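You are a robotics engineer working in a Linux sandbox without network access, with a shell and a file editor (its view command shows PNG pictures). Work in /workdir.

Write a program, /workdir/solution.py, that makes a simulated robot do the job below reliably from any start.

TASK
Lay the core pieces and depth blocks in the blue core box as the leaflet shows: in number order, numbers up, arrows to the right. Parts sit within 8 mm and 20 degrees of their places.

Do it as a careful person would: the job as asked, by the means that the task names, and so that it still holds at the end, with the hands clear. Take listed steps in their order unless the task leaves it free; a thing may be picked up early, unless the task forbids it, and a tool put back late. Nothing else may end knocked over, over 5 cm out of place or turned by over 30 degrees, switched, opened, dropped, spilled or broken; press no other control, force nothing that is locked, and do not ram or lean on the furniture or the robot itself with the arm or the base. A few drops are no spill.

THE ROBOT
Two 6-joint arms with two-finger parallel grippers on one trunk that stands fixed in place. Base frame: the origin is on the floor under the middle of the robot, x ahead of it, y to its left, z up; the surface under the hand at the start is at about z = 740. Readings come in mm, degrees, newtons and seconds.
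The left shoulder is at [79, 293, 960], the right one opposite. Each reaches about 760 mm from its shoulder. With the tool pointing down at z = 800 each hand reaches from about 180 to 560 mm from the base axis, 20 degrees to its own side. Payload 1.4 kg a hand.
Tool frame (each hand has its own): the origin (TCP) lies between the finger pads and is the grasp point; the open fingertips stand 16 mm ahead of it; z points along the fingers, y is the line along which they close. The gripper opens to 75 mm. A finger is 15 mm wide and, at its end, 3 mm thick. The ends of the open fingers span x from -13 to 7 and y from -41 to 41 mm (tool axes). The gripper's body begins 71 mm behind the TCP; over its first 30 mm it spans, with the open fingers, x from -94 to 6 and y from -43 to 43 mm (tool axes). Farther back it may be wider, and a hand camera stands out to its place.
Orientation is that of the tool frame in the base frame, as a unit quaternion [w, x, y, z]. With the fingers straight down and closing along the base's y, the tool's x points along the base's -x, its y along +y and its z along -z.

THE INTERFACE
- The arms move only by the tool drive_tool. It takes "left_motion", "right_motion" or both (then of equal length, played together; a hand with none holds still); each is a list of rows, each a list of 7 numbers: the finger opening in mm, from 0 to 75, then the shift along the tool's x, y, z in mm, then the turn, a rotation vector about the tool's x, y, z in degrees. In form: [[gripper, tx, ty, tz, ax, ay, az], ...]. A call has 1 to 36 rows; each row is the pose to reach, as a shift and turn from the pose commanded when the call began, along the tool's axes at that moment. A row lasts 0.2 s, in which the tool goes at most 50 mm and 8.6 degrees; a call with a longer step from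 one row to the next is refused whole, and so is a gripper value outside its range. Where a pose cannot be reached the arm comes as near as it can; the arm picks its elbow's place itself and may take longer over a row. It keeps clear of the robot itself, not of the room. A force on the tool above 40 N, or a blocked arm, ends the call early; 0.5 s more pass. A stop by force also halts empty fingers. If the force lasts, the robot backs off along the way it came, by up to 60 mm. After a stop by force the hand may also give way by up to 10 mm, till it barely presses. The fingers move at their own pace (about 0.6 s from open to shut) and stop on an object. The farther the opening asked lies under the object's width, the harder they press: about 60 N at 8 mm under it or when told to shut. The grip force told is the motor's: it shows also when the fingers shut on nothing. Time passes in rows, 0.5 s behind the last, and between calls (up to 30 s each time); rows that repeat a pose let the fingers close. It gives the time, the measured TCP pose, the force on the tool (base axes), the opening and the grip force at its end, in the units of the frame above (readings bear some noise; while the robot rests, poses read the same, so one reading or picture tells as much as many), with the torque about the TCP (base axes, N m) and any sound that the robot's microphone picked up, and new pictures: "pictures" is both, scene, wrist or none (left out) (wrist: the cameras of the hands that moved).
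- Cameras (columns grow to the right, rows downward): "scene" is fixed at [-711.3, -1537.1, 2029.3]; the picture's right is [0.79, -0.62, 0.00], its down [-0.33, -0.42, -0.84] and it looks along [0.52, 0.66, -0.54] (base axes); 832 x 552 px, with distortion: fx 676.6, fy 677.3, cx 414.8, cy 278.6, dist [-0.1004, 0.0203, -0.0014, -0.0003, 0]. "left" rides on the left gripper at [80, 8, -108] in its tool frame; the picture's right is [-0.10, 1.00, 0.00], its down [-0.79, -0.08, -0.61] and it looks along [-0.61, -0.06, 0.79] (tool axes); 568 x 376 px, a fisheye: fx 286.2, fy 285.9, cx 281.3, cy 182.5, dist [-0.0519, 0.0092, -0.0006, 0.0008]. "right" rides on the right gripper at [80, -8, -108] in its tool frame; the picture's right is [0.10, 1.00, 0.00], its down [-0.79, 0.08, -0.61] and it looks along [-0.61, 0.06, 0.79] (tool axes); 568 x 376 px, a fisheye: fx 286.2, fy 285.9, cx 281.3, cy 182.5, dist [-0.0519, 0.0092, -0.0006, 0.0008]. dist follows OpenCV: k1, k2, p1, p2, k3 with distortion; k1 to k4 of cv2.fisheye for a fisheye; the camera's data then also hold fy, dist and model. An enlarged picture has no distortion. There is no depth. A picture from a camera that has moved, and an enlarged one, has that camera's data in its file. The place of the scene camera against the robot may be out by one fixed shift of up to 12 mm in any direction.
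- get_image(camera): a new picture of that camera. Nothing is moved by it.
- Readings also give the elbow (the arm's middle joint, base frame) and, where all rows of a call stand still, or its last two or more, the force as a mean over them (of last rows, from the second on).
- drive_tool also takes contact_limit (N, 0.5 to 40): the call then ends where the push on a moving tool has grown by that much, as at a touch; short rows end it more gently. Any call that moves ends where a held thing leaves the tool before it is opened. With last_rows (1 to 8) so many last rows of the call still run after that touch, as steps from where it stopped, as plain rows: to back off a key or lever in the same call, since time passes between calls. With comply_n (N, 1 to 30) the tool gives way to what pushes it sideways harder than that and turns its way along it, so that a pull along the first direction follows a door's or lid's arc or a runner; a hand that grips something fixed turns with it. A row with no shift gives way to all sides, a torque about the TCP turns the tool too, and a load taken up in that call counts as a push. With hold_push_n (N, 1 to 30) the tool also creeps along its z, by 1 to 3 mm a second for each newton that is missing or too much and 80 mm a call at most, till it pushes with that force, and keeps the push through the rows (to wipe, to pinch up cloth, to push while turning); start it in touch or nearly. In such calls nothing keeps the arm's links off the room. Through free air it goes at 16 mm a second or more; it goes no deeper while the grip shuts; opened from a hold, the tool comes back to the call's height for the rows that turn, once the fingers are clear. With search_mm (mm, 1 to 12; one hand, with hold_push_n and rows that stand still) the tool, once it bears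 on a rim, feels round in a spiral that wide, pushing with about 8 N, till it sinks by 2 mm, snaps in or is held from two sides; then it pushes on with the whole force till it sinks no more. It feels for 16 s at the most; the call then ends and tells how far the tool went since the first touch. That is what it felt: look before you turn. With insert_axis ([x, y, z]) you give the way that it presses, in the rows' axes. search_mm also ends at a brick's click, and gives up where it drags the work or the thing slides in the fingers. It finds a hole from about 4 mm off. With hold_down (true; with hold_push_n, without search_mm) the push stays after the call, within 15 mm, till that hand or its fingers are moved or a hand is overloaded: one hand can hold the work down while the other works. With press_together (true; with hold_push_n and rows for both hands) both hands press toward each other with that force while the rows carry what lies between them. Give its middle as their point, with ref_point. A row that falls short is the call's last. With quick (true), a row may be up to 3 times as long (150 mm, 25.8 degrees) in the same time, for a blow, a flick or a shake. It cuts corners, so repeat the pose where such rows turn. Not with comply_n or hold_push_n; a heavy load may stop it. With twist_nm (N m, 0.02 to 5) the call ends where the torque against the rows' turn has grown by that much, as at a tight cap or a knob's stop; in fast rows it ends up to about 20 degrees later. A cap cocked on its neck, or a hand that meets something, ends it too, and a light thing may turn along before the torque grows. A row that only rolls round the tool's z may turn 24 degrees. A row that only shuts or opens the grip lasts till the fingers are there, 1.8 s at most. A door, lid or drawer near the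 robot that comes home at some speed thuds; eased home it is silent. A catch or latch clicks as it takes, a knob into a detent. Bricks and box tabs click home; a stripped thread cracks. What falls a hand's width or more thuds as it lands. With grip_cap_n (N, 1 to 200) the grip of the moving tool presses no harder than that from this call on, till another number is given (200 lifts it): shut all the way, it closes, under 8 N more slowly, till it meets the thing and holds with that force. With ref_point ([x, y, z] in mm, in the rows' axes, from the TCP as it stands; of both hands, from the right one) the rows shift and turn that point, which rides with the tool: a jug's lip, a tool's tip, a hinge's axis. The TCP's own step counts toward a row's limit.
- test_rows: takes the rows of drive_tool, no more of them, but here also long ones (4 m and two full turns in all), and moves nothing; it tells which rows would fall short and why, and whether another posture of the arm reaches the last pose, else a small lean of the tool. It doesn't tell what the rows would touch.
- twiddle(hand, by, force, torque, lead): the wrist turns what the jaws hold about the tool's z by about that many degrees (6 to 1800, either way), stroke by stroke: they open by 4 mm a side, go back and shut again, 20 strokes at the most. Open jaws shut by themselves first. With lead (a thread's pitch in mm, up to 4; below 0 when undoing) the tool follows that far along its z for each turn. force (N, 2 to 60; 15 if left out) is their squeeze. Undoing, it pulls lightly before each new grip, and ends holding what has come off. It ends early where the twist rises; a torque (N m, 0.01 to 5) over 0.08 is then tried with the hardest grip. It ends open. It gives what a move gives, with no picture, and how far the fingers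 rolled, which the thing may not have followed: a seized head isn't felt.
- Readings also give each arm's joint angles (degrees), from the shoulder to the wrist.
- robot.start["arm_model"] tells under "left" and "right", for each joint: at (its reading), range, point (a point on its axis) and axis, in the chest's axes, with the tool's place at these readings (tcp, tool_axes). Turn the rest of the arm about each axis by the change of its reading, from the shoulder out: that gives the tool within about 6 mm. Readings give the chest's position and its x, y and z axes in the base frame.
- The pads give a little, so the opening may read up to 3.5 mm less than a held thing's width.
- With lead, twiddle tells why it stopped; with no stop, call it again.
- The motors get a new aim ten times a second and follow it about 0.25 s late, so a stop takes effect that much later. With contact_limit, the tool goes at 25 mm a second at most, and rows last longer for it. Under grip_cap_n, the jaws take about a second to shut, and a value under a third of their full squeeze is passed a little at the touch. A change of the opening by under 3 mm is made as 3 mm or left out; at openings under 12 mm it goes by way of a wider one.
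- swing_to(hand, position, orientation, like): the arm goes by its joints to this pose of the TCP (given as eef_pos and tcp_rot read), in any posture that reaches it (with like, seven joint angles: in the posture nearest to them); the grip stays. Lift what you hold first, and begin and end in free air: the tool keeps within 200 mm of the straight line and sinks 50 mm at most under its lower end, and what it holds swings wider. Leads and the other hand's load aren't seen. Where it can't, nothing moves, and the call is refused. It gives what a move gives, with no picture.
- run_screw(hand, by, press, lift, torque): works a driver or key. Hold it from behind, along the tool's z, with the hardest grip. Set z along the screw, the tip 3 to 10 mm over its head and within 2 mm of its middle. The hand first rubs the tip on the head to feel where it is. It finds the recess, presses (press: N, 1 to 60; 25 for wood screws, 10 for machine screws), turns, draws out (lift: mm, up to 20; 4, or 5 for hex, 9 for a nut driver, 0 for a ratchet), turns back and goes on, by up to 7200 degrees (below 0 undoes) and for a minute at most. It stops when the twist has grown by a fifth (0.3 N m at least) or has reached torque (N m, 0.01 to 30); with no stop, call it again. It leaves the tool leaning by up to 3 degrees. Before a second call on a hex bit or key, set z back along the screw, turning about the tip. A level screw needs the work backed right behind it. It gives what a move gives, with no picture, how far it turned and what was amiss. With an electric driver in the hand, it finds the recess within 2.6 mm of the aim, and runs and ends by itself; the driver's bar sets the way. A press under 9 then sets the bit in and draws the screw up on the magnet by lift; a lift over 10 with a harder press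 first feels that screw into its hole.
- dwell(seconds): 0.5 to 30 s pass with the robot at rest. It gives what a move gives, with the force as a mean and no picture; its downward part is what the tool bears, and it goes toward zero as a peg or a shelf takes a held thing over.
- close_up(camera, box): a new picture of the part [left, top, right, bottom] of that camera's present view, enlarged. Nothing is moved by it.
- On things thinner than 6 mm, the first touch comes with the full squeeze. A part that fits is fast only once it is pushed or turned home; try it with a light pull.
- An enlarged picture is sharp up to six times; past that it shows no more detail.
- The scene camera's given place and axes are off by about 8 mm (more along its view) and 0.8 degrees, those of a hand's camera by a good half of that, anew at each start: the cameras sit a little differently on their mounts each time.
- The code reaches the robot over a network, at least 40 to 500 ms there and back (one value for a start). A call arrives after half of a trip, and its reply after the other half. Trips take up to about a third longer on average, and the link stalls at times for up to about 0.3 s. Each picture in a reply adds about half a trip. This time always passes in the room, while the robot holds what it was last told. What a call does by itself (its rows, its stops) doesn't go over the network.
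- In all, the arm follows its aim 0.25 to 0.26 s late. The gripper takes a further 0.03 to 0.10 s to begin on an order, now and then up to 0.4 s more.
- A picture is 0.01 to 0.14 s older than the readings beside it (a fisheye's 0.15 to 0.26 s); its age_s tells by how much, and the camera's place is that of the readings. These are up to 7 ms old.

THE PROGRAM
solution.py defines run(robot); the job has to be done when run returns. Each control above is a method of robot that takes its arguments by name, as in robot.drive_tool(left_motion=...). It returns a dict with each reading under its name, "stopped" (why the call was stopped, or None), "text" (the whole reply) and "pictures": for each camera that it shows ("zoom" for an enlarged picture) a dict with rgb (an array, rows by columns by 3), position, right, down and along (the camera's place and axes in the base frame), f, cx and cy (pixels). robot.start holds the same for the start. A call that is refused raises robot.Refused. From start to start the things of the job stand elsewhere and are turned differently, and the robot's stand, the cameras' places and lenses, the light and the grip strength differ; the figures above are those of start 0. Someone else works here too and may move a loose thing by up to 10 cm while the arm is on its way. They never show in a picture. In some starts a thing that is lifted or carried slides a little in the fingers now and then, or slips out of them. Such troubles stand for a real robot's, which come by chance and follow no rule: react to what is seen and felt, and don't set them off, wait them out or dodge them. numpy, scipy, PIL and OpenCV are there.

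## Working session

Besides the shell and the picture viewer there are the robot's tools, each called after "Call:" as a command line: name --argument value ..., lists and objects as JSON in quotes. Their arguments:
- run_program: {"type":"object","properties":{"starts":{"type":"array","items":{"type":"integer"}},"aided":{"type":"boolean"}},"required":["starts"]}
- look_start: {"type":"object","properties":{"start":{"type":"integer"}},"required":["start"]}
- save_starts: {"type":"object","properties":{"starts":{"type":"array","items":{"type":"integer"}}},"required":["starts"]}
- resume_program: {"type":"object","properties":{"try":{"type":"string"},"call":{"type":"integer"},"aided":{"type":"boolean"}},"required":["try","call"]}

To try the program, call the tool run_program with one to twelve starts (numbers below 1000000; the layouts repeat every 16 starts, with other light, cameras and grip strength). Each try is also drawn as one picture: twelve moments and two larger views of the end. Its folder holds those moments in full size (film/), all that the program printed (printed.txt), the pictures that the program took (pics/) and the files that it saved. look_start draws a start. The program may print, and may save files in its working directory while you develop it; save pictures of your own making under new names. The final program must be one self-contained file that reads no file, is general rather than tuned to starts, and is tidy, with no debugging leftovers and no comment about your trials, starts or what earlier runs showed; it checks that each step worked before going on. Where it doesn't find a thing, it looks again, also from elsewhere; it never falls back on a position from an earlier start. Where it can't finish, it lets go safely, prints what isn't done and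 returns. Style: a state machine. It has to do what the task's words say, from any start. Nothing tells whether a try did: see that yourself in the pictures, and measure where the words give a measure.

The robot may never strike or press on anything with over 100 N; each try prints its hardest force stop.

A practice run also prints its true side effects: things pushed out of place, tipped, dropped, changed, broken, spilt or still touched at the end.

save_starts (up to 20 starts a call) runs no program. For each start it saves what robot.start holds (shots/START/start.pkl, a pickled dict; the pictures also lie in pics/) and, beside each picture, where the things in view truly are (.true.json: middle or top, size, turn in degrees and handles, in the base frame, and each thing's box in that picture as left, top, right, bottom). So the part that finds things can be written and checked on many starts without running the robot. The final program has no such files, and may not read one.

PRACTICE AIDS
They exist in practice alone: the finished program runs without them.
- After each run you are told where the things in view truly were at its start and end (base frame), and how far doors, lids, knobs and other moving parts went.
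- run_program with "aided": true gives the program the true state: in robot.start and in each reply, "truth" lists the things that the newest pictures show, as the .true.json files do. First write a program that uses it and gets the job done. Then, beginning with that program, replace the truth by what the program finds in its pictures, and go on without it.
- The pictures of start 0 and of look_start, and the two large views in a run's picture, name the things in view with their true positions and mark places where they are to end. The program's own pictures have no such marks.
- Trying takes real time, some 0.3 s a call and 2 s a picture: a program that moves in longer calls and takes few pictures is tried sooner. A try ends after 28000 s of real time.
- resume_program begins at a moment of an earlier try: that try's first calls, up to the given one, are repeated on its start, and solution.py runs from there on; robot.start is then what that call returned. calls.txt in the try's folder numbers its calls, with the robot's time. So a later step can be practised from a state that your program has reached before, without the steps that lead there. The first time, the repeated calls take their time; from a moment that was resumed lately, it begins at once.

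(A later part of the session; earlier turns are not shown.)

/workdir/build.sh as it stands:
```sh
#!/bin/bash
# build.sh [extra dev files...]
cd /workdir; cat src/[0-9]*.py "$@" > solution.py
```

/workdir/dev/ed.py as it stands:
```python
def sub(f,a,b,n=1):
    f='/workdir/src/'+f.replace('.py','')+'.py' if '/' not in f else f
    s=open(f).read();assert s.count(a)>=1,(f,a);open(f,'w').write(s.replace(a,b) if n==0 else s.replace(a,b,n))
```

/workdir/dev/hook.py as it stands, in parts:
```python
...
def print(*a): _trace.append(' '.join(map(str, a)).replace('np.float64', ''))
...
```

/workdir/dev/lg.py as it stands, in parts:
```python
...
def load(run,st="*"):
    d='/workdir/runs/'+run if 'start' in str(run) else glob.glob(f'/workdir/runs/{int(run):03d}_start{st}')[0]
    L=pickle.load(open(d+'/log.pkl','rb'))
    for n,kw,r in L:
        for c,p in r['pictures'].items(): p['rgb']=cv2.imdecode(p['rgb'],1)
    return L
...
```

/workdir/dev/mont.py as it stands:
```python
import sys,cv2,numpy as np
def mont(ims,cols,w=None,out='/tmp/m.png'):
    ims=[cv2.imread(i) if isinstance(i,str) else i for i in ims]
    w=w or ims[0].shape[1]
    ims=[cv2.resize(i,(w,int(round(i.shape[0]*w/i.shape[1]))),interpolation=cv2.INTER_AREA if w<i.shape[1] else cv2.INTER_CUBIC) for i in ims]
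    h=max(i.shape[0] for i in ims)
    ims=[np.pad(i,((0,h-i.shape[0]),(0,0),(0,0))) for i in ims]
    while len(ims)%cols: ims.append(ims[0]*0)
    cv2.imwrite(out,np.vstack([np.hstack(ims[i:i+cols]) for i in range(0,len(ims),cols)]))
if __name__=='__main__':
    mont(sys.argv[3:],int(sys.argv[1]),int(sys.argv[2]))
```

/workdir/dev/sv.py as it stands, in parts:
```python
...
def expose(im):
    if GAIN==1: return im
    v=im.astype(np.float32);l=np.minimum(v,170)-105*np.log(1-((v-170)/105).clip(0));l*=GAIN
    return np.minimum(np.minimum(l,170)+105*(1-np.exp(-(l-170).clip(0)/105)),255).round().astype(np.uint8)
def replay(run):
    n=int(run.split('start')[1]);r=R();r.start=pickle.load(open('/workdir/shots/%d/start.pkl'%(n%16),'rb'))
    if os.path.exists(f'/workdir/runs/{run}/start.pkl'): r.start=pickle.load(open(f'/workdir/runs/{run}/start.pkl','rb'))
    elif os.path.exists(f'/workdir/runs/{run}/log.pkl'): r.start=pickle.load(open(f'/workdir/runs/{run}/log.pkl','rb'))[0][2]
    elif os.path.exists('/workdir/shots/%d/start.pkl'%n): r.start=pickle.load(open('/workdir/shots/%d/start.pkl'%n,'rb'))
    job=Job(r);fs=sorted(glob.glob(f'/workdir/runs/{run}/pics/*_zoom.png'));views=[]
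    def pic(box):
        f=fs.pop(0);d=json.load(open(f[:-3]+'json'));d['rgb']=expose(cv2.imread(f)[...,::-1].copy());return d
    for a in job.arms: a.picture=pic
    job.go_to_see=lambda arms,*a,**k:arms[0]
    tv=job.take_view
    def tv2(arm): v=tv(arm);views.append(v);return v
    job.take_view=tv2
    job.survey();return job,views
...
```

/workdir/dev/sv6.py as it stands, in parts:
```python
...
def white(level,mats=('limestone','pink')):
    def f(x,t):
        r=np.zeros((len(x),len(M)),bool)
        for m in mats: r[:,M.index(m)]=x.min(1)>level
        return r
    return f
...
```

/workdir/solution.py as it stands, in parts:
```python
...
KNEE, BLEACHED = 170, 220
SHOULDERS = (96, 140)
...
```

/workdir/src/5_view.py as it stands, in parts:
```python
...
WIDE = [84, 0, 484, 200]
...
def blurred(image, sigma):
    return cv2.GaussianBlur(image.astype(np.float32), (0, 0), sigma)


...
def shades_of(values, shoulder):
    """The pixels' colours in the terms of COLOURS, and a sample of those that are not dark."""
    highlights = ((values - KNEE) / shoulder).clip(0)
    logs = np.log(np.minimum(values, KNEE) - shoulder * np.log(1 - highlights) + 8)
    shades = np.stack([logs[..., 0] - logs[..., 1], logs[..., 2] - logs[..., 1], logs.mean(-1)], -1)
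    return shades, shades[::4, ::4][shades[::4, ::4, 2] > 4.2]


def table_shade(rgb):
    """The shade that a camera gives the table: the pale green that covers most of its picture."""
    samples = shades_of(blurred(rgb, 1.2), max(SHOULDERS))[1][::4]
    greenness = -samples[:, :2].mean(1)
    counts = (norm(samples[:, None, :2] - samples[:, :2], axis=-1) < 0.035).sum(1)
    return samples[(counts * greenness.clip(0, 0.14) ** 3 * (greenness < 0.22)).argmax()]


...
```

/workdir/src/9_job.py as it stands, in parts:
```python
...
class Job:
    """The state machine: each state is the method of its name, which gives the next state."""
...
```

View /tmp/m.png

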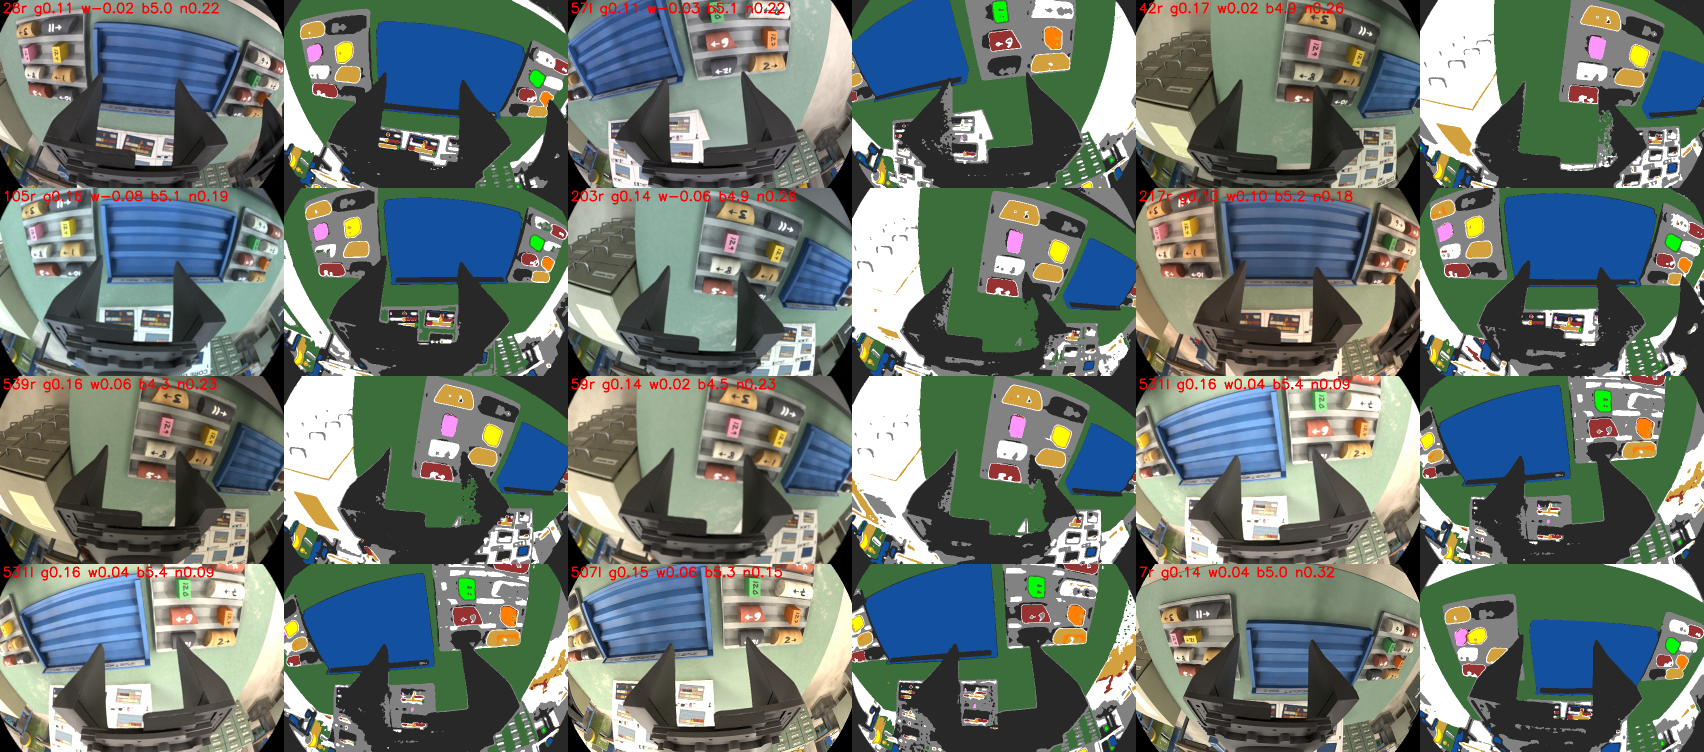

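```bash
cd /workdir/dev; python3 - <<'EOF'
from ed import sub
sub('/workdir/dev/sv.py',"    job=Job(r);fs=","    r.start['pictures']={s:{'rgb':expose(cv2.imread(f'/workdir/runs/{run}/pics/000_{s}.png')[...,::-1].copy())} for s in ('left','right')}\n    job=Job(r);fs=")
EOF
cat > c11.py <<'EOF'
from rp import *
from multiprocessing import Pool
import os
def ms(s,t,radii):
    for r in radii:
        n=norm(s[:,:2]-t[:2],axis=1)<r
        if n.sum()>50: t=np.median(s[n],0)
    return t
def one(d):
    L=load(os.path.basename(d));out=os.path.basename(d)
    for side in ('left','right'):
        A=table_shade(L[0][2]['pictures'][side]['rgb']);X=[]
        for x in [x for x in L[1:] if 'zoom' in x[2].get('pictures',{}) and x[1].get('camera')==side and list(x[1]['box'])==WIDE][::2]:
            s=shades_of(blurred(x[2]['pictures']['zoom']['rgb'],1.2),96)[1];X.append((ms(s,np.array([-.15,-.16,4.95]),(.12,.08,.05,.05,.04)),ms(s,A,(.08,.05,.05,.04))))
        if not X: continue
        X=np.array(X);m=np.median(X[:,1],0);e=norm(X[...,:2]-m[:2],axis=-1).max(0)
        out+=' | %s n%d anchor %.2f old %.2f new %.2f'%(side[0],len(X),norm(A[:2]-m[:2]),*e)
    return out
with Pool(2) as P:
    for l in P.imap(one,[d for d in sorted(glob.glob('../runs/0[12][14789]*')+glob.glob('../runs/022*')) if os.path.exists(d+'/log.pkl')]): print(l,flush=True)
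EOF
python3 c11.py 2>&1 | tail -32; python3 b19.py | grep -v "^   "
```

```text
011_start0 | l n17 anchor 0.01 old 0.02 new 0.02 | r n41 anchor 0.01 old 0.02 new 0.02
011_start2 | l n49 anchor 0.01 old 0.03 new 0.03 | r n38 anchor 0.02 old 0.03 new 0.03
011_start6 | l n39 anchor 0.02 old 0.02 new 0.02 | r n72 anchor 0.01 old 0.03 new 0.03
011_start7 | l n22 anchor 0.02 old 0.02 new 0.02 | r n23 anchor 0.01 old 0.02 new 0.02
014_start21 | l n19 anchor 0.01 old 0.02 new 0.02 | r n17 anchor 0.02 old 0.03 new 0.03
014_start24 | l n19 anchor 0.02 old 0.02 new 0.02 | r n23 anchor 0.01 old 0.02 new 0.02
014_start25 | l n18 anchor 0.02 old 0.04 new 0.04 | r n25 anchor 0.02 old 0.02 new 0.02
014_start26 | l n64 anchor 0.01 old 0.02 new 0.02 | r n17 anchor 0.01 old 0.02 new 0.02
014_start27 | l n24 anchor 0.01 old 0.02 new 0.02 | r n19 anchor 0.01 old 0.02 new 0.02
014_start28 | l n15 anchor 0.02 old 0.02 new 0.02 | r n20 anchor 0.00 old 0.02 new 0.02
017_start19 | l n20 anchor 0.01 old 0.01 new 0.01 | r n17 anchor 0.01 old 0.03 new 0.03
017_start26 | l n24 anchor 0.00 old 0.02 new 0.02 | r n15 anchor 0.01 old 0.02 new 0.02
017_start29 | l n17 anchor 0.01 old 0.01 new 0.01 | r n17 anchor 0.01 old 0.04 new 0.04
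017_start30 | l n19 anchor 0.01 old 0.02 new 0.02 | r n19 anchor 0.01 old 0.03 new 0.03
017_start31 | l n17 anchor 0.01 old 0.02 new 0.02 | r n24 anchor 0.02 old 0.02 new 0.02
018_start32 | l n27 anchor 0.01 old 0.03 new 0.02 | r n35 anchor 0.01 old 0.02 new 0.02
018_start38 | l n32 anchor 0.01 old 0.02 new 0.02 | r n29 anchor 0.02 old 0.02 new 0.02
018_start42 | l n30 anchor 0.00 old 0.02 new 0.02 | r n23 anchor 0.00 old 0.02 new 0.02
019_start33 | l n21 anchor 0.02 old 0.02 new 0.02 | r n65 anchor 0.02 old 0.03 new 0.03
019_start39 | l n46 anchor 0.00 old 0.03 new 0.03 | r n41 anchor 0.01 old 0.02 new 0.02
019_start44 | l n40 anchor 0.02 old 0.03 new 0.03 | r n26 anchor 0.02 old 0.02 new 0.02
021_start50 | l n25 anchor 0.01 old 0.02 new 0.02 | r n18 anchor 0.01 old 0.03 new 0.03
021_start52 | l n32 anchor 0.01 old 0.02 new 0.02 | r n18 anchor 0.01 old 0.07 new 0.07
021_start53 | l n19 anchor 0.01 old 0.03 new 0.03 | r n18 anchor 0.02 old 0.02 new 0.02
021_start56 | l n18 anchor 0.01 old 0.02 new 0.02 | r n24 anchor 0.01 old 0.02 new 0.02
021_start57 | l n17 anchor 0.00 old 0.04 new 0.04 | r n19 anchor 0.01 old 0.04 new 0.04
021_start59 | l n21 anchor 0.03 old 0.06 new 0.06 | r n18 anchor 0.01 old 0.02 new 0.02
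022_start33 | l n17 anchor 0.02 old 0.02 new 0.02 | r n40 anchor 0.02 old 0.02 new 0.02
022_start39 | l n34 anchor 0.01 old 0.02 new 0.02 | r n33 anchor 0.01 old 0.02 new 0.02
022_start45 | l n67 anchor 0.01 old 0.02 new 0.02 | r n60 anchor 0.01 old 0.02 new 0.02
022_start51 | l n25 anchor 0.01 old 0.01 new 0.01 | r n38 anchor 0.00 old 0.02 new 0.02
3:[ 239.6 -452.2  765.1] y-90 r0 p0
82 True 3:[ 236.2 -423.4  765.4] y-90 r67 p-0 GUESS 10s 13
84 True 3:[ 236.3 -423.1  765.2] y-90 r67 p-0 GUESS 0s 1
86 True 3:[ 236.4 -423.5  765.1] y-90 r69 p-0 GUESS 1s 1
88 True 3:[ 236.3 -423.1  765. ] y-90 r69 p-0 GUESS 0s 1
90 True 3:[ 236.2 -423.5  765.1] y-90 r69 p-0 GUESS 1s 1
92 True 3:[ 235.8 -423.4  765.2] y-90 r69 p-0 GUESS 0s 1
94 True 3:[ 235.7 -423.4  765.2] y-90 r69 p-0 GUESS 0s 1
```

```bash
cd /workdir; ./build.sh; cp solution.py /tmp/sol_028.py; awk 'length>120' solution.py | head -3; sed -n '/^WIDE/,/^class View/p' solution.py | sed -n '1,8p;36,75p'; cd dev; python3 sv.py > /tmp/sv.txt; wc -l < /tmp/sv.txt; grep -v "missing \[\]" /tmp/sv.txt; grep scanned /tmp/sv.txt
```

```text
WIDE = [84, 0, 484, 200]
FINGERTIPS = [150, 110, 420, 330]
SIGHT = 560.0
# The cameras flatten highlights, more or less, over one level; over the other a pale thing just shows white.
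KNEE, BLEACHED = 170, 220
SHOULDERS = (96, 140)



def shades_of(values, shoulder):
    """The pixels' colours in the terms of COLOURS, and a sample of those that are not dark."""
    highlights = ((values - KNEE) / shoulder).clip(0)
    logs = np.log(np.minimum(values, KNEE) - shoulder * np.log(1 - highlights) + 8)
    shades = np.stack([logs[..., 0] - logs[..., 1], logs[..., 2] - logs[..., 1], logs.mean(-1)], -1)
    return shades, shades[::4, ::4][shades[::4, ::4, 2] > 4.2]


def table_shade(rgb):
    """The shade that a camera gives the table: the pale green that covers most of its picture."""
    samples = shades_of(blurred(rgb, 1.2), max(SHOULDERS))[1][::4]
    greenness = -samples[:, :2].mean(1)
    counts = (norm(samples[:, None, :2] - samples[:, :2], axis=-1) < 0.035).sum(1)
    return samples[(counts * greenness.clip(0, 0.14) ** 3 * (greenness < 0.22)).argmax()]


def classify(values, shoulder, table):
    """For each pixel the index of its colour in COLOURS; the table, of about that shade, is the reference."""
    shades, samples = shades_of(values, shoulder)
    for radius in (0.08, 0.05, 0.05, 0.04):
        near = norm(samples[:, :2] - table[:2], axis=1) < radius
        if near.sum() > 50:
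            table = np.median(samples[near], 0)
    weights = np.array([1, 1, 0.11])
    colours = ((np.array(list(COLOURS.values())) + table) * weights).astype(np.float32)
    return ((shades * weights.astype(np.float32)) @ colours.T - dot(colours, colours) / 2).argmax(-1)


class View:
49
021_start52 scanned for ['11'] 4.1s n=10 missing ['11'] low {} 14s
021_start52 scanned for ['11'] 4.1s n=10 missing ['11'] low {} 14s
```

```bash
cd /workdir; python3 - <<'EOF'
import sys;sys.path.insert(0,'dev')
from ed import sub
sub('5_view','# The cameras flatten highlights, more or less, over one level; over the other a pale thing just shows white.','# Over KNEE the cameras flatten highlights, about as one of the SHOULDERS has it; over BLEACHED pale things show white.')
EOF
./build.sh; cp solution.py /tmp/sol_028.py; awk 'length>120' solution.py | wc -l; python3 -c "import solution" && echo imports
```

```text
0
imports
```

Call:
run_program --starts '[217,105,531,539]'

```text
start 217: the program ran to its end; ended at 856 s after 299 calls; force stops 0; side effects: none; picture: runs/030_start217/film.png
truly, at the start (base frame, mm): core box middle [348.0, -63.0, 770.0], turned -88.0 degrees; green depth block middle [306.0, 217.0, 766.0], turned -90.0 degrees; sandstone core piece middle [374.0, -342.0, 765.0], turned -90.0 degrees; sandstone core piece middle [442.0, 331.0, 765.0], turned 90.0 degrees; sandstone core piece middle [238.0, -454.0, 765.0], turned -90.0 degrees; mudstone core piece middle [238.0, 337.0, 765.0], turned -90.0 degrees; mudstone core piece middle [442.0, -448.0, 765.0], turned 90.0 degrees; mudstone core piece middle [374.0, 222.0, 765.0], turned -90.0 degrees; yellow depth block middle [306.0, -337.0, 766.0], turned -90.0 degrees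; limestone core piece middle [306.0, 330.0, 765.0], turned -90.0 degrees; limestone core piece middle [374.0, -450.0, 765.0], turned -90.0 degrees; limestone core piece middle [238.0, 221.0, 765.0], turned 90.0 degrees; shale core piece middle [442.0, -333.0, 765.0], turned -90.0 degrees; orange depth block middle [374.0, 333.0, 766.0], turned -90.0 degrees; shale core piece middle [238.0, -332.0, 765.0], turned 90.0 degrees; shale core piece middle [442.0, 222.0, 765.0], turned -90.0 degrees
truly, at the end (base frame, mm): core box middle [349.0, -63.0, 770.0], turned -88.0 degrees; green depth block middle [413.0, 94.0, 770.0], turned -88.0 degrees; sandstone core piece middle [417.0, 47.0, 769.0], turned -87.0 degrees; sandstone core piece middle [418.0, -27.0, 769.0], turned -88.0 degrees; sandstone core piece middle [422.0, -110.0, 769.0], turned -88.0 degrees; mudstone core piece middle [426.0, -181.0, 769.0], turned -87.0 degrees; mudstone core piece middle [348.0, 57.0, 769.0], turned -87.0 degrees; mudstone core piece middle [349.0, -7.0, 769.0], turned -88.0 degrees; yellow depth block middle [353.0, -52.0, 770.0], turned -88.0 degrees; limestone core piece middle [352.0, -117.0, 769.0], turned -88.0 degrees; limestone core piece middle [358.0, -190.0, 769.0], turned -87.0 degrees; limestone core piece middle [278.0, 59.0, 769.0], turned -88.0 degrees; shale core piece middle [283.0, 1.0, 769.0], turned -88.0 degrees; orange depth block middle [283.0, -49.0, 770.0], turned -88.0 degrees; shale core piece middle [288.0, -109.0, 769.0], turned -88.0 degrees; shale core piece middle [287.0, -171.0, 769.0], turned -88.0 degrees
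All parts lie in the box as the leaflet shows.

start 105: the program ran to its end; ended at 780 s after 296 calls; force stops 0; side effects: none; picture: runs/030_start105/film.png
truly, at the start (base frame, mm): core box middle [348.0, -63.0, 770.0], turned -88.0 degrees; green depth block middle [306.0, 217.0, 766.0], turned -90.0 degrees; sandstone core piece middle [374.0, -342.0, 765.0], turned -90.0 degrees; sandstone core piece middle [442.0, 331.0, 765.0], turned 90.0 degrees; sandstone core piece middle [238.0, -454.0, 765.0], turned -90.0 degrees; mudstone core piece middle [238.0, 337.0, 765.0], turned -90.0 degrees; mudstone core piece middle [442.0, -448.0, 765.0], turned 90.0 degrees; mudstone core piece middle [374.0, 222.0, 765.0], turned -90.0 degrees; yellow depth block middle [306.0, -337.0, 766.0], turned -90.0 degrees; limestone core piece middle [306.0, 330.0, 765.0], turned -90.0 degrees; limestone core piece middle [374.0, -450.0, 765.0], turned -90.0 degrees; limestone core piece middle [238.0, 221.0, 765.0], turned 90.0 degrees; shale core piece middle [442.0, -333.0, 765.0], turned -90.0 degrees; orange depth block middle [374.0, 333.0, 766.0], turned -90.0 degrees; shale core piece middle [238.0, -332.0, 765.0], turned 90.0 degrees; shale core piece middle [442.0, 222.0, 765.0], turned -90.0 degrees
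truly, at the end (base frame, mm): core box middle [349.0, -63.0, 770.0], turned -88.0 degrees; green depth block middle [413.0, 94.0, 770.0], turned -87.0 degrees; sandstone core piece middle [413.0, 46.0, 769.0], turned -87.0 degrees; sandstone core piece middle [417.0, -27.0, 769.0], turned -88.0 degrees; sandstone core piece middle [422.0, -109.0, 769.0], turned -87.0 degrees; mudstone core piece middle [423.0, -181.0, 769.0], turned -88.0 degrees; mudstone core piece middle [347.0, 56.0, 769.0], turned -88.0 degrees; mudstone core piece middle [347.0, -7.0, 769.0], turned -88.0 degrees; yellow depth block middle [351.0, -53.0, 770.0], turned -87.0 degrees; limestone core piece middle [352.0, -118.0, 769.0], turned -88.0 degrees; limestone core piece middle [356.0, -190.0, 769.0], turned -87.0 degrees; limestone core piece middle [277.0, 59.0, 769.0], turned -88.0 degrees; shale core piece middle [281.0, 1.0, 769.0], turned -88.0 degrees; orange depth block middle [282.0, -48.0, 770.0], turned -87.0 degrees; shale core piece middle [286.0, -109.0, 769.0], turned -87.0 degrees; shale core piece middle [286.0, -170.0, 769.0], turned -88.0 degrees
All parts lie in the box as the leaflet shows.

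start 531: the program ran to its end; ended at 899 s after 317 calls; force stops 0; side effects: none; picture: runs/030_start531/film.png
truly, at the start (base frame, mm): core box middle [381.0, 51.0, 770.0], turned -89.0 degrees; green depth block middle [306.0, 317.0, 766.0], turned -90.0 degrees; sandstone core piece middle [374.0, -242.0, 765.0], turned -90.0 degrees; sandstone core piece middle [442.0, 431.0, 765.0], turned 90.0 degrees; sandstone core piece middle [238.0, -354.0, 765.0], turned -90.0 degrees; mudstone core piece middle [238.0, 437.0, 765.0], turned -90.0 degrees; mudstone core piece middle [442.0, -348.0, 765.0], turned 90.0 degrees; mudstone core piece middle [374.0, 322.0, 765.0], turned -90.0 degrees; yellow depth block middle [306.0, -237.0, 766.0], turned -90.0 degrees; limestone core piece middle [306.0, 430.0, 765.0], turned -90.0 degrees; limestone core piece middle [374.0, -350.0, 765.0], turned -90.0 degrees; limestone core piece middle [238.0, 321.0, 765.0], turned 90.0 degrees; shale core piece middle [442.0, -233.0, 765.0], turned -90.0 degrees; orange depth block middle [374.0, 433.0, 766.0], turned -90.0 degrees; shale core piece middle [238.0, -232.0, 765.0], turned 90.0 degrees; shale core piece middle [442.0, 322.0, 765.0], turned -90.0 degrees
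truly, at the end (base frame, mm): core box middle [382.0, 51.0, 770.0], turned -89.0 degrees; green depth block middle [451.0, 205.0, 770.0], turned -89.0 degrees; sandstone core piece middle [451.0, 154.0, 769.0], turned -89.0 degrees; sandstone core piece middle [452.0, 83.0, 769.0], turned -90.0 degrees; sandstone core piece middle [456.0, 3.0, 769.0], turned -89.0 degrees; mudstone core piece middle [455.0, -68.0, 769.0], turned -89.0 degrees; mudstone core piece middle [382.0, 169.0, 769.0], turned -90.0 degrees; mudstone core piece middle [384.0, 108.0, 769.0], turned -90.0 degrees; yellow depth block middle [386.0, 62.0, 770.0], turned -89.0 degrees; limestone core piece middle [384.0, -4.0, 769.0], turned -89.0 degrees; limestone core piece middle [388.0, -77.0, 769.0], turned -89.0 degrees; limestone core piece middle [315.0, 174.0, 769.0], turned -90.0 degrees; shale core piece middle [320.0, 116.0, 769.0], turned -89.0 degrees; orange depth block middle [316.0, 69.0, 770.0], turned -90.0 degrees; shale core piece middle [319.0, 7.0, 769.0], turned -89.0 degrees; shale core piece middle [316.0, -54.0, 769.0], turned -89.0 degrees
The core piece 9 slipped out of the hand.
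All parts lie in the box as the leaflet shows.

start 539: the program ran to its end; ended at 828 s after 293 calls; force stops 0; side effects: none; picture: runs/030_start539/film.png
truly, at the start (base frame, mm): core box middle [357.0, 43.0, 770.0], turned -90.0 degrees; green depth block middle [306.0, 317.0, 766.0], turned -90.0 degrees; sandstone core piece middle [374.0, -242.0, 765.0], turned -90.0 degrees; sandstone core piece middle [442.0, 431.0, 765.0], turned 90.0 degrees; sandstone core piece middle [238.0, -354.0, 765.0], turned -90.0 degrees; mudstone core piece middle [238.0, 437.0, 765.0], turned -90.0 degrees; mudstone core piece middle [442.0, -348.0, 765.0], turned 90.0 degrees; mudstone core piece middle [374.0, 322.0, 765.0], turned -90.0 degrees; yellow depth block middle [306.0, -237.0, 766.0], turned -90.0 degrees; limestone core piece middle [306.0, 430.0, 765.0], turned -90.0 degrees; limestone core piece middle [374.0, -350.0, 765.0], turned -90.0 degrees; limestone core piece middle [238.0, 321.0, 765.0], turned 90.0 degrees; shale core piece middle [442.0, -233.0, 765.0], turned -90.0 degrees; orange depth block middle [374.0, 433.0, 766.0], turned -90.0 degrees; shale core piece middle [238.0, -232.0, 765.0], turned 90.0 degrees; shale core piece middle [442.0, 322.0, 765.0], turned -90.0 degrees
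truly, at the end (base frame, mm): core box middle [358.0, 43.0, 770.0], turned -90.0 degrees; green depth block middle [429.0, 196.0, 770.0], turned -90.0 degrees; sandstone core piece middle [429.0, 148.0, 769.0], turned -91.0 degrees; sandstone core piece middle [429.0, 75.0, 769.0], turned -90.0 degrees; sandstone core piece middle [430.0, -6.0, 769.0], turned -90.0 degrees; mudstone core piece middle [428.0, -76.0, 769.0], turned -90.0 degrees; mudstone core piece middle [363.0, 164.0, 769.0], turned -90.0 degrees; mudstone core piece middle [360.0, 99.0, 769.0], turned -90.0 degrees; yellow depth block middle [362.0, 53.0, 770.0], turned -90.0 degrees; limestone core piece middle [359.0, -11.0, 769.0], turned -90.0 degrees; limestone core piece middle [360.0, -83.0, 769.0], turned -90.0 degrees; limestone core piece middle [293.0, 168.0, 769.0], turned -91.0 degrees; shale core piece middle [295.0, 110.0, 769.0], turned -90.0 degrees; orange depth block middle [292.0, 62.0, 770.0], turned -91.0 degrees; shale core piece middle [295.0, 1.0, 769.0], turned -90.0 degrees; shale core piece middle [291.0, -61.0, 769.0], turned -90.0 degrees
All parts lie in the box as the leaflet shows.
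```

```bash
cd /workdir; cmp solution.py /tmp/sol_028.py && echo same; wc solution.py; cat dev/vf.py; ls | head -50
```

```text
same
  2120  12608 105778 solution.py
import sys,glob,cv2,numpy as np
sys.path.insert(0,'/workdir')
from solution import LEAFLET,ROWS
from mont import mont
# lines: start bx by byaw, then x y yaw of the 15 listed parts
ims=[]
for l in sys.stdin:
    run,*v=l.split();v=np.array(v,float).reshape(-1,3);bx,by,bw=v[0];c,s=np.cos(np.radians(bw)),np.sin(np.radians(bw));o=[]
    for (m,_,row,al,_,a,b),(x,y,w) in zip(LEAFLET,v[1:]):
        dx,dy=x-bx,y-by;o.append((np.hypot(c*dx+s*dy+(abs(a)-abs(b))*10.5-al,-s*dx+c*dy-ROWS[row]),abs(w-bw),m))
    print(run,len(o),'max shift %.1f (%s) max turn %.0f'%(max(o)[0],max(o)[2],max(x[1] for x in o)),'|',open(f'../runs/{run}/printed.txt').read().replace('\n',' '))
    for f in sorted(glob.glob(f'../runs/{run}/pics/*_zoom.png'))[-3:]:
        im=cv2.resize(cv2.imread(f),(400,400),interpolation=cv2.INTER_AREA);cv2.putText(im,run[4:],(5,20),0,.6,(0,0,255),2);ims.append(im)
mont(ims,3)
build.sh
dev
pics
runs
shots
solution.py
src
start0
```

Call:
run_program --starts '[300,301,302,303,304]'

```text
start 300: the program ran to its end; ended at 841 s after 300 calls; force stops 0; side effects: none; picture: runs/031_start300/film.png
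truly, at the start (base frame, mm): core box middle [393.0, -62.0, 770.0], turned -89.0 degrees; green depth block middle [356.0, 217.0, 766.0], turned -90.0 degrees; sandstone core piece middle [424.0, -342.0, 765.0], turned -90.0 degrees; sandstone core piece middle [492.0, 331.0, 765.0], turned 90.0 degrees; sandstone core piece middle [288.0, -454.0, 765.0], turned -90.0 degrees; mudstone core piece middle [288.0, 337.0, 765.0], turned -90.0 degrees; mudstone core piece middle [492.0, -448.0, 765.0], turned 90.0 degrees; mudstone core piece middle [424.0, 222.0, 765.0], turned -90.0 degrees; yellow depth block middle [356.0, -337.0, 766.0], turned -90.0 degrees; limestone core piece middle [356.0, 330.0, 765.0], turned -90.0 degrees; limestone core piece middle [424.0, -450.0, 765.0], turned -90.0 degrees; limestone core piece middle [288.0, 221.0, 765.0], turned 90.0 degrees; shale core piece middle [492.0, -333.0, 765.0], turned -90.0 degrees; orange depth block middle [424.0, 333.0, 766.0], turned -90.0 degrees; shale core piece middle [288.0, -332.0, 765.0], turned 90.0 degrees; shale core piece middle [492.0, 222.0, 765.0], turned -90.0 degrees
truly, at the end (base frame, mm): core box middle [394.0, -62.0, 770.0], turned -89.0 degrees; green depth block middle [462.0, 94.0, 770.0], turned -89.0 degrees; sandstone core piece middle [464.0, 46.0, 769.0], turned -89.0 degrees; sandstone core piece middle [464.0, -27.0, 769.0], turned -89.0 degrees; sandstone core piece middle [465.0, -110.0, 769.0], turned -89.0 degrees; mudstone core piece middle [465.0, -181.0, 769.0], turned -89.0 degrees; mudstone core piece middle [396.0, 59.0, 769.0], turned -89.0 degrees; mudstone core piece middle [394.0, -6.0, 769.0], turned -90.0 degrees; yellow depth block middle [397.0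, -52.0, 770.0], turned -90.0 degrees; limestone core piece middle [397.0, -115.0, 769.0], turned -89.0 degrees; limestone core piece middle [398.0, -188.0, 769.0], turned -89.0 degrees; limestone core piece middle [326.0, 62.0, 769.0], turned -89.0 degrees; shale core piece middle [330.0, 5.0, 769.0], turned -89.0 degrees; orange depth block middle [328.0, -43.0, 770.0], turned -89.0 degrees; shale core piece middle [329.0, -103.0, 769.0], turned -89.0 degrees; shale core piece middle [329.0, -167.0, 769.0], turned -90.0 degrees
The core piece 3 slipped out of the hand.
All parts lie in the box as the leaflet shows.

start 301: the program ran to its end; ended at 902 s after 301 calls; force stops 0; side effects: none; picture: runs/031_start301/film.png
truly, at the start (base frame, mm): core box middle [362.0, 4.0, 770.0], turned -90.0 degrees; green depth block middle [306.0, 267.0, 766.0], turned -90.0 degrees; sandstone core piece middle [374.0, -292.0, 765.0], turned -90.0 degrees; sandstone core piece middle [442.0, 381.0, 765.0], turned 90.0 degrees; sandstone core piece middle [238.0, -404.0, 765.0], turned -90.0 degrees; mudstone core piece middle [238.0, 387.0, 765.0], turned -90.0 degrees; mudstone core piece middle [442.0, -398.0, 765.0], turned 90.0 degrees; mudstone core piece middle [374.0, 272.0, 765.0], turned -90.0 degrees; yellow depth block middle [306.0, -287.0, 766.0], turned -90.0 degrees; limestone core piece middle [306.0, 380.0, 765.0], turned -90.0 degrees; limestone core piece middle [374.0, -400.0, 765.0], turned -90.0 degrees; limestone core piece middle [236.0, 243.0, 765.0], turned 90.0 degrees; shale core piece middle [442.0, -283.0, 765.0], turned -90.0 degrees; orange depth block middle [374.0, 383.0, 766.0], turned -90.0 degrees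; shale core piece middle [238.0, -282.0, 765.0], turned 90.0 degrees; shale core piece middle [442.0, 272.0, 765.0], turned -90.0 degrees
truly, at the end (base frame, mm): core box middle [363.0, 4.0, 770.0], turned -90.0 degrees; green depth block middle [433.0, 157.0, 770.0], turned -90.0 degrees; sandstone core piece middle [434.0, 109.0, 769.0], turned -90.0 degrees; sandstone core piece middle [433.0, 36.0, 769.0], turned -91.0 degrees; sandstone core piece middle [435.0, -45.0, 769.0], turned -90.0 degrees; mudstone core piece middle [432.0, -117.0, 769.0], turned -90.0 degrees; mudstone core piece middle [366.0, 124.0, 769.0], turned -90.0 degrees; mudstone core piece middle [363.0, 60.0, 769.0], turned -91.0 degrees; yellow depth block middle [366.0, 14.0, 770.0], turned -90.0 degrees; limestone core piece middle [363.0, -50.0, 769.0], turned -90.0 degrees; limestone core piece middle [365.0, -123.0, 769.0], turned -90.0 degrees; limestone core piece middle [297.0, 129.0, 769.0], turned -91.0 degrees; shale core piece middle [298.0, 70.0, 769.0], turned -90.0 degrees; orange depth block middle [297.0, 23.0, 770.0], turned -90.0 degrees; shale core piece middle [298.0, -38.0, 769.0], turned -90.0 degrees; shale core piece middle [295.0, -100.0, 769.0], turned -90.0 degrees
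All parts lie in the box as the leaflet shows.

start 302: the program ran to its end; ended at 1252 s after 421 calls; force stops 0; side effects: none; picture: runs/031_start302/film.png
truly, at the start (base frame, mm): core box middle [418.0, -14.0, 770.0], turned -87.0 degrees; green depth block middle [356.0, 267.0, 766.0], turned -90.0 degrees; sandstone core piece middle [424.0, -292.0, 765.0], turned -90.0 degrees; sandstone core piece middle [492.0, 381.0, 765.0], turned 90.0 degrees; sandstone core piece middle [288.0, -404.0, 765.0], turned -90.0 degrees; mudstone core piece middle [288.0, 387.0, 765.0], turned -90.0 degrees; mudstone core piece middle [492.0, -398.0, 765.0], turned 90.0 degrees; mudstone core piece middle [424.0, 272.0, 765.0], turned -90.0 degrees; yellow depth block middle [356.0, -287.0, 766.0], turned -90.0 degrees; limestone core piece middle [356.0, 380.0, 765.0], turned -90.0 degrees; limestone core piece middle [424.0, -400.0, 765.0], turned -90.0 degrees; limestone core piece middle [288.0, 271.0, 765.0], turned 90.0 degrees; shale core piece middle [492.0, -283.0, 765.0], turned -90.0 degrees; orange depth block middle [424.0, 383.0, 766.0], turned -90.0 degrees; shale core piece middle [288.0, -282.0, 765.0], turned 90.0 degrees; shale core piece middle [492.0, 272.0, 765.0], turned -90.0 degrees
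truly, at the end (base frame, mm): core box middle [418.0, -14.0, 770.0], turned -87.0 degrees; green depth block middle [480.0, 144.0, 770.0], turned -87.0 degrees; sandstone core piece middle [483.0, 97.0, 769.0], turned -87.0 degrees; sandstone core piece middle [486.0, 24.0, 769.0], turned -87.0 degrees; sandstone core piece middle [493.0, -59.0, 769.0], turned -86.0 degrees; mudstone core piece middle [497.0, -129.0, 769.0], turned -86.0 degrees; mudstone core piece middle [416.0, 107.0, 769.0], turned -86.0 degrees; mudstone core piece middle [416.0, 43.0, 769.0], turned -87.0 degrees; yellow depth block middle [422.0, -4.0, 770.0], turned -86.0 degrees; limestone core piece middle [423.0, -68.0, 769.0], turned -87.0 degrees; limestone core piece middle [430.0, -141.0, 769.0], turned -87.0 degrees; limestone core piece middle [344.0, 108.0, 769.0], turned -87.0 degrees; shale core piece middle [351.0, 49.0, 769.0], turned -86.0 degrees; orange depth block middle [351.0, 0.0, 770.0], turned -87.0 degrees; shale core piece middle [358.0, -60.0, 769.0], turned -86.0 degrees; shale core piece middle [357.0, -122.0, 769.0], turned -87.0 degrees
The core piece 2 slipped out of the hand.
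The core piece 2 slipped out of the hand.
All parts lie in the box as the leaflet shows.

start 303: the program ran to its end; ended at 952 s after 360 calls; force stops 0; side effects: none; picture: runs/031_start303/film.png
truly, at the start (base frame, mm): core box middle [453.0, -59.0, 770.0], turned -88.0 degrees; green depth block middle [406.0, 217.0, 766.0], turned -90.0 degrees; sandstone core piece middle [474.0, -342.0, 765.0], turned -90.0 degrees; sandstone core piece middle [542.0, 331.0, 765.0], turned 90.0 degrees; sandstone core piece middle [338.0, -454.0, 765.0], turned -90.0 degrees; mudstone core piece middle [338.0, 337.0, 765.0], turned -90.0 degrees; mudstone core piece middle [542.0, -448.0, 765.0], turned 90.0 degrees; mudstone core piece middle [474.0, 222.0, 765.0], turned -90.0 degrees; yellow depth block middle [406.0, -337.0, 766.0], turned -90.0 degrees; limestone core piece middle [406.0, 330.0, 765.0], turned -90.0 degrees; limestone core piece middle [474.0, -450.0, 765.0], turned -90.0 degrees; limestone core piece middle [338.0, 221.0, 765.0], turned 90.0 degrees; shale core piece middle [542.0, -333.0, 765.0], turned -90.0 degrees; orange depth block middle [474.0, 333.0, 766.0], turned -90.0 degrees; shale core piece middle [338.0, -332.0, 765.0], turned 90.0 degrees; shale core piece middle [542.0, 222.0, 765.0], turned -90.0 degrees
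truly, at the end (base frame, mm): core box middle [453.0, -59.0, 770.0], turned -88.0 degrees; green depth block middle [518.0, 97.0, 770.0], turned -88.0 degrees; sandstone core piece middle [521.0, 49.0, 769.0], turned -88.0 degrees; sandstone core piece middle [523.0, -22.0, 769.0], turned -88.0 degrees; sandstone core piece middle [525.0, -105.0, 769.0], turned -88.0 degrees; mudstone core piece middle [528.0, -176.0, 769.0], turned -88.0 degrees; mudstone core piece middle [452.0, 62.0, 769.0], turned -88.0 degrees; mudstone core piece middle [454.0, -2.0, 769.0], turned -89.0 degrees; yellow depth block middle [456.0, -48.0, 770.0], turned -88.0 degrees; limestone core piece middle [459.0, -112.0, 769.0], turned -88.0 degrees; limestone core piece middle [460.0, -187.0, 769.0], turned -88.0 degrees; limestone core piece middle [383.0, 64.0, 769.0], turned -88.0 degrees; shale core piece middle [386.0, 6.0, 769.0], turned -88.0 degrees; orange depth block middle [386.0, -41.0, 770.0], turned -88.0 degrees; shale core piece middle [388.0, -104.0, 769.0], turned -88.0 degrees; shale core piece middle [391.0, -166.0, 769.0], turned -88.0 degrees
All parts lie in the box as the leaflet shows.

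start 304: the program ran to its end; ended at 990 s after 358 calls; force stops 0; side effects: none; picture: runs/031_start304/film.png
truly, at the start (base frame, mm): core box middle [453.0, -58.0, 770.0], turned -87.0 degrees; green depth block middle [406.0, 217.0, 766.0], turned -90.0 degrees; sandstone core piece middle [474.0, -342.0, 765.0], turned -90.0 degrees; sandstone core piece middle [542.0, 331.0, 765.0], turned 90.0 degrees; sandstone core piece middle [338.0, -454.0, 765.0], turned -90.0 degrees; mudstone core piece middle [338.0, 337.0, 765.0], turned -90.0 degrees; mudstone core piece middle [542.0, -448.0, 765.0], turned 90.0 degrees; mudstone core piece middle [474.0, 222.0, 765.0], turned -90.0 degrees; yellow depth block middle [406.0, -337.0, 766.0], turned -90.0 degrees; limestone core piece middle [406.0, 330.0, 765.0], turned -90.0 degrees; limestone core piece middle [474.0, -450.0, 765.0], turned -90.0 degrees; limestone core piece middle [338.0, 221.0, 765.0], turned 90.0 degrees; shale core piece middle [542.0, -333.0, 765.0], turned -90.0 degrees; orange depth block middle [474.0, 333.0, 766.0], turned -90.0 degrees; shale core piece middle [338.0, -332.0, 765.0], turned 90.0 degrees; shale core piece middle [542.0, 222.0, 765.0], turned -90.0 degrees
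truly, at the end (base frame, mm): core box middle [453.0, -58.0, 770.0], turned -87.0 degrees; green depth block middle [516.0, 99.0, 770.0], turned -86.0 degrees; sandstone core piece middle [519.0, 51.0, 769.0], turned -87.0 degrees; sandstone core piece middle [523.0, -19.0, 769.0], turned -87.0 degrees; sandstone core piece middle [526.0, -101.0, 769.0], turned -87.0 degrees; mudstone core piece middle [530.0, -172.0, 769.0], turned -87.0 degrees; mudstone core piece middle [450.0, 63.0, 769.0], turned -87.0 degrees; mudstone core piece middle [453.0, 0.0, 769.0], turned -87.0 degrees; yellow depth block middle [457.0, -47.0, 770.0], turned -87.0 degrees; limestone core piece middle [459.0, -109.0, 769.0], turned -87.0 degrees; limestone core piece middle [463.0, -183.0, 769.0], turned -87.0 degrees; limestone core piece middle [380.0, 63.0, 769.0], turned -87.0 degrees; shale core piece middle [386.0, 5.0, 769.0], turned -87.0 degrees; orange depth block middle [387.0, -41.0, 770.0], turned -87.0 degrees; shale core piece middle [392.0, -103.0, 769.0], turned -87.0 degrees; shale core piece middle [395.0, -165.0, 769.0], turned -87.0 degrees
All parts lie in the box as the leaflet shows.
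```

```bash
cd /workdir/dev; python3 vf.py <<'E'
031_start300 394 -62 -89 462 94 -89 464 46 -89 464 -27 -89 465 -110 -89 465 -181 -89 396 59 -89 394 -6 -90 397 -52 -90 397 -115 -89 398 -188 -89 326 62 -89 330 5 -89 328 -43 -89 329 -103 -89 329 -167 -90
031_start301 363 4 -90 433 157 -90 434 109 -90 433 36 -91 435 -45 -90 432 -117 -90 366 124 -90 363 60 -91 366 14 -90 363 -50 -90 365 -123 -90 297 129 -91 298 70 -90 297 23 -90 298 -38 -90 295 -100 -90
031_start302 418 -14 -87 480 144 -87 483 97 -87 486 24 -87 493 -59 -86 497 -129 -86 416 107 -86 416 43 -87 422 -4 -86 423 -68 -87 430 -141 -87 344 108 -87 351 49 -86 351 0 -87 358 -60 -86 357 -122 -87
031_start303 453 -59 -88 518 97 -88 521 49 -88 523 -22 -88 525 -105 -88 528 -176 -88 452 62 -88 454 -2 -89 456 -48 -88 459 -112 -88 460 -187 -88 383 64 -88 386 6 -88 386 -41 -88 388 -104 -88 391 -166 -88
031_start304 453 -58 -87 516 99 -86 519 51 -87 523 -19 -87 526 -101 -87 530 -172 -87 450 63 -87 453 0 -87 457 -47 -87 459 -109 -87 463 -183 -87 380 63 -87 386 5 -87 387 -41 -87 392 -103 -87 395 -165 -87
E
```

```text
031_start300 15 max shift 5.6 (11) max turn 1 | The core piece 3 slipped out of the hand. All parts lie in the box as the leaflet shows. 
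031_start301 15 max shift 4.7 (12) max turn 1 | All parts lie in the box as the leaflet shows. 
031_start302 15 max shift 3.8 (1) max turn 1 | The core piece 2 slipped out of the hand. The core piece 2 slipped out of the hand. All parts lie in the box as the leaflet shows. 
031_start303 15 max shift 4.3 (12.7) max turn 1 | All parts lie in the box as the leaflet shows. 
031_start304 15 max shift 4.9 (7) max turn 1 | All parts lie in the box as the leaflet shows. 
```

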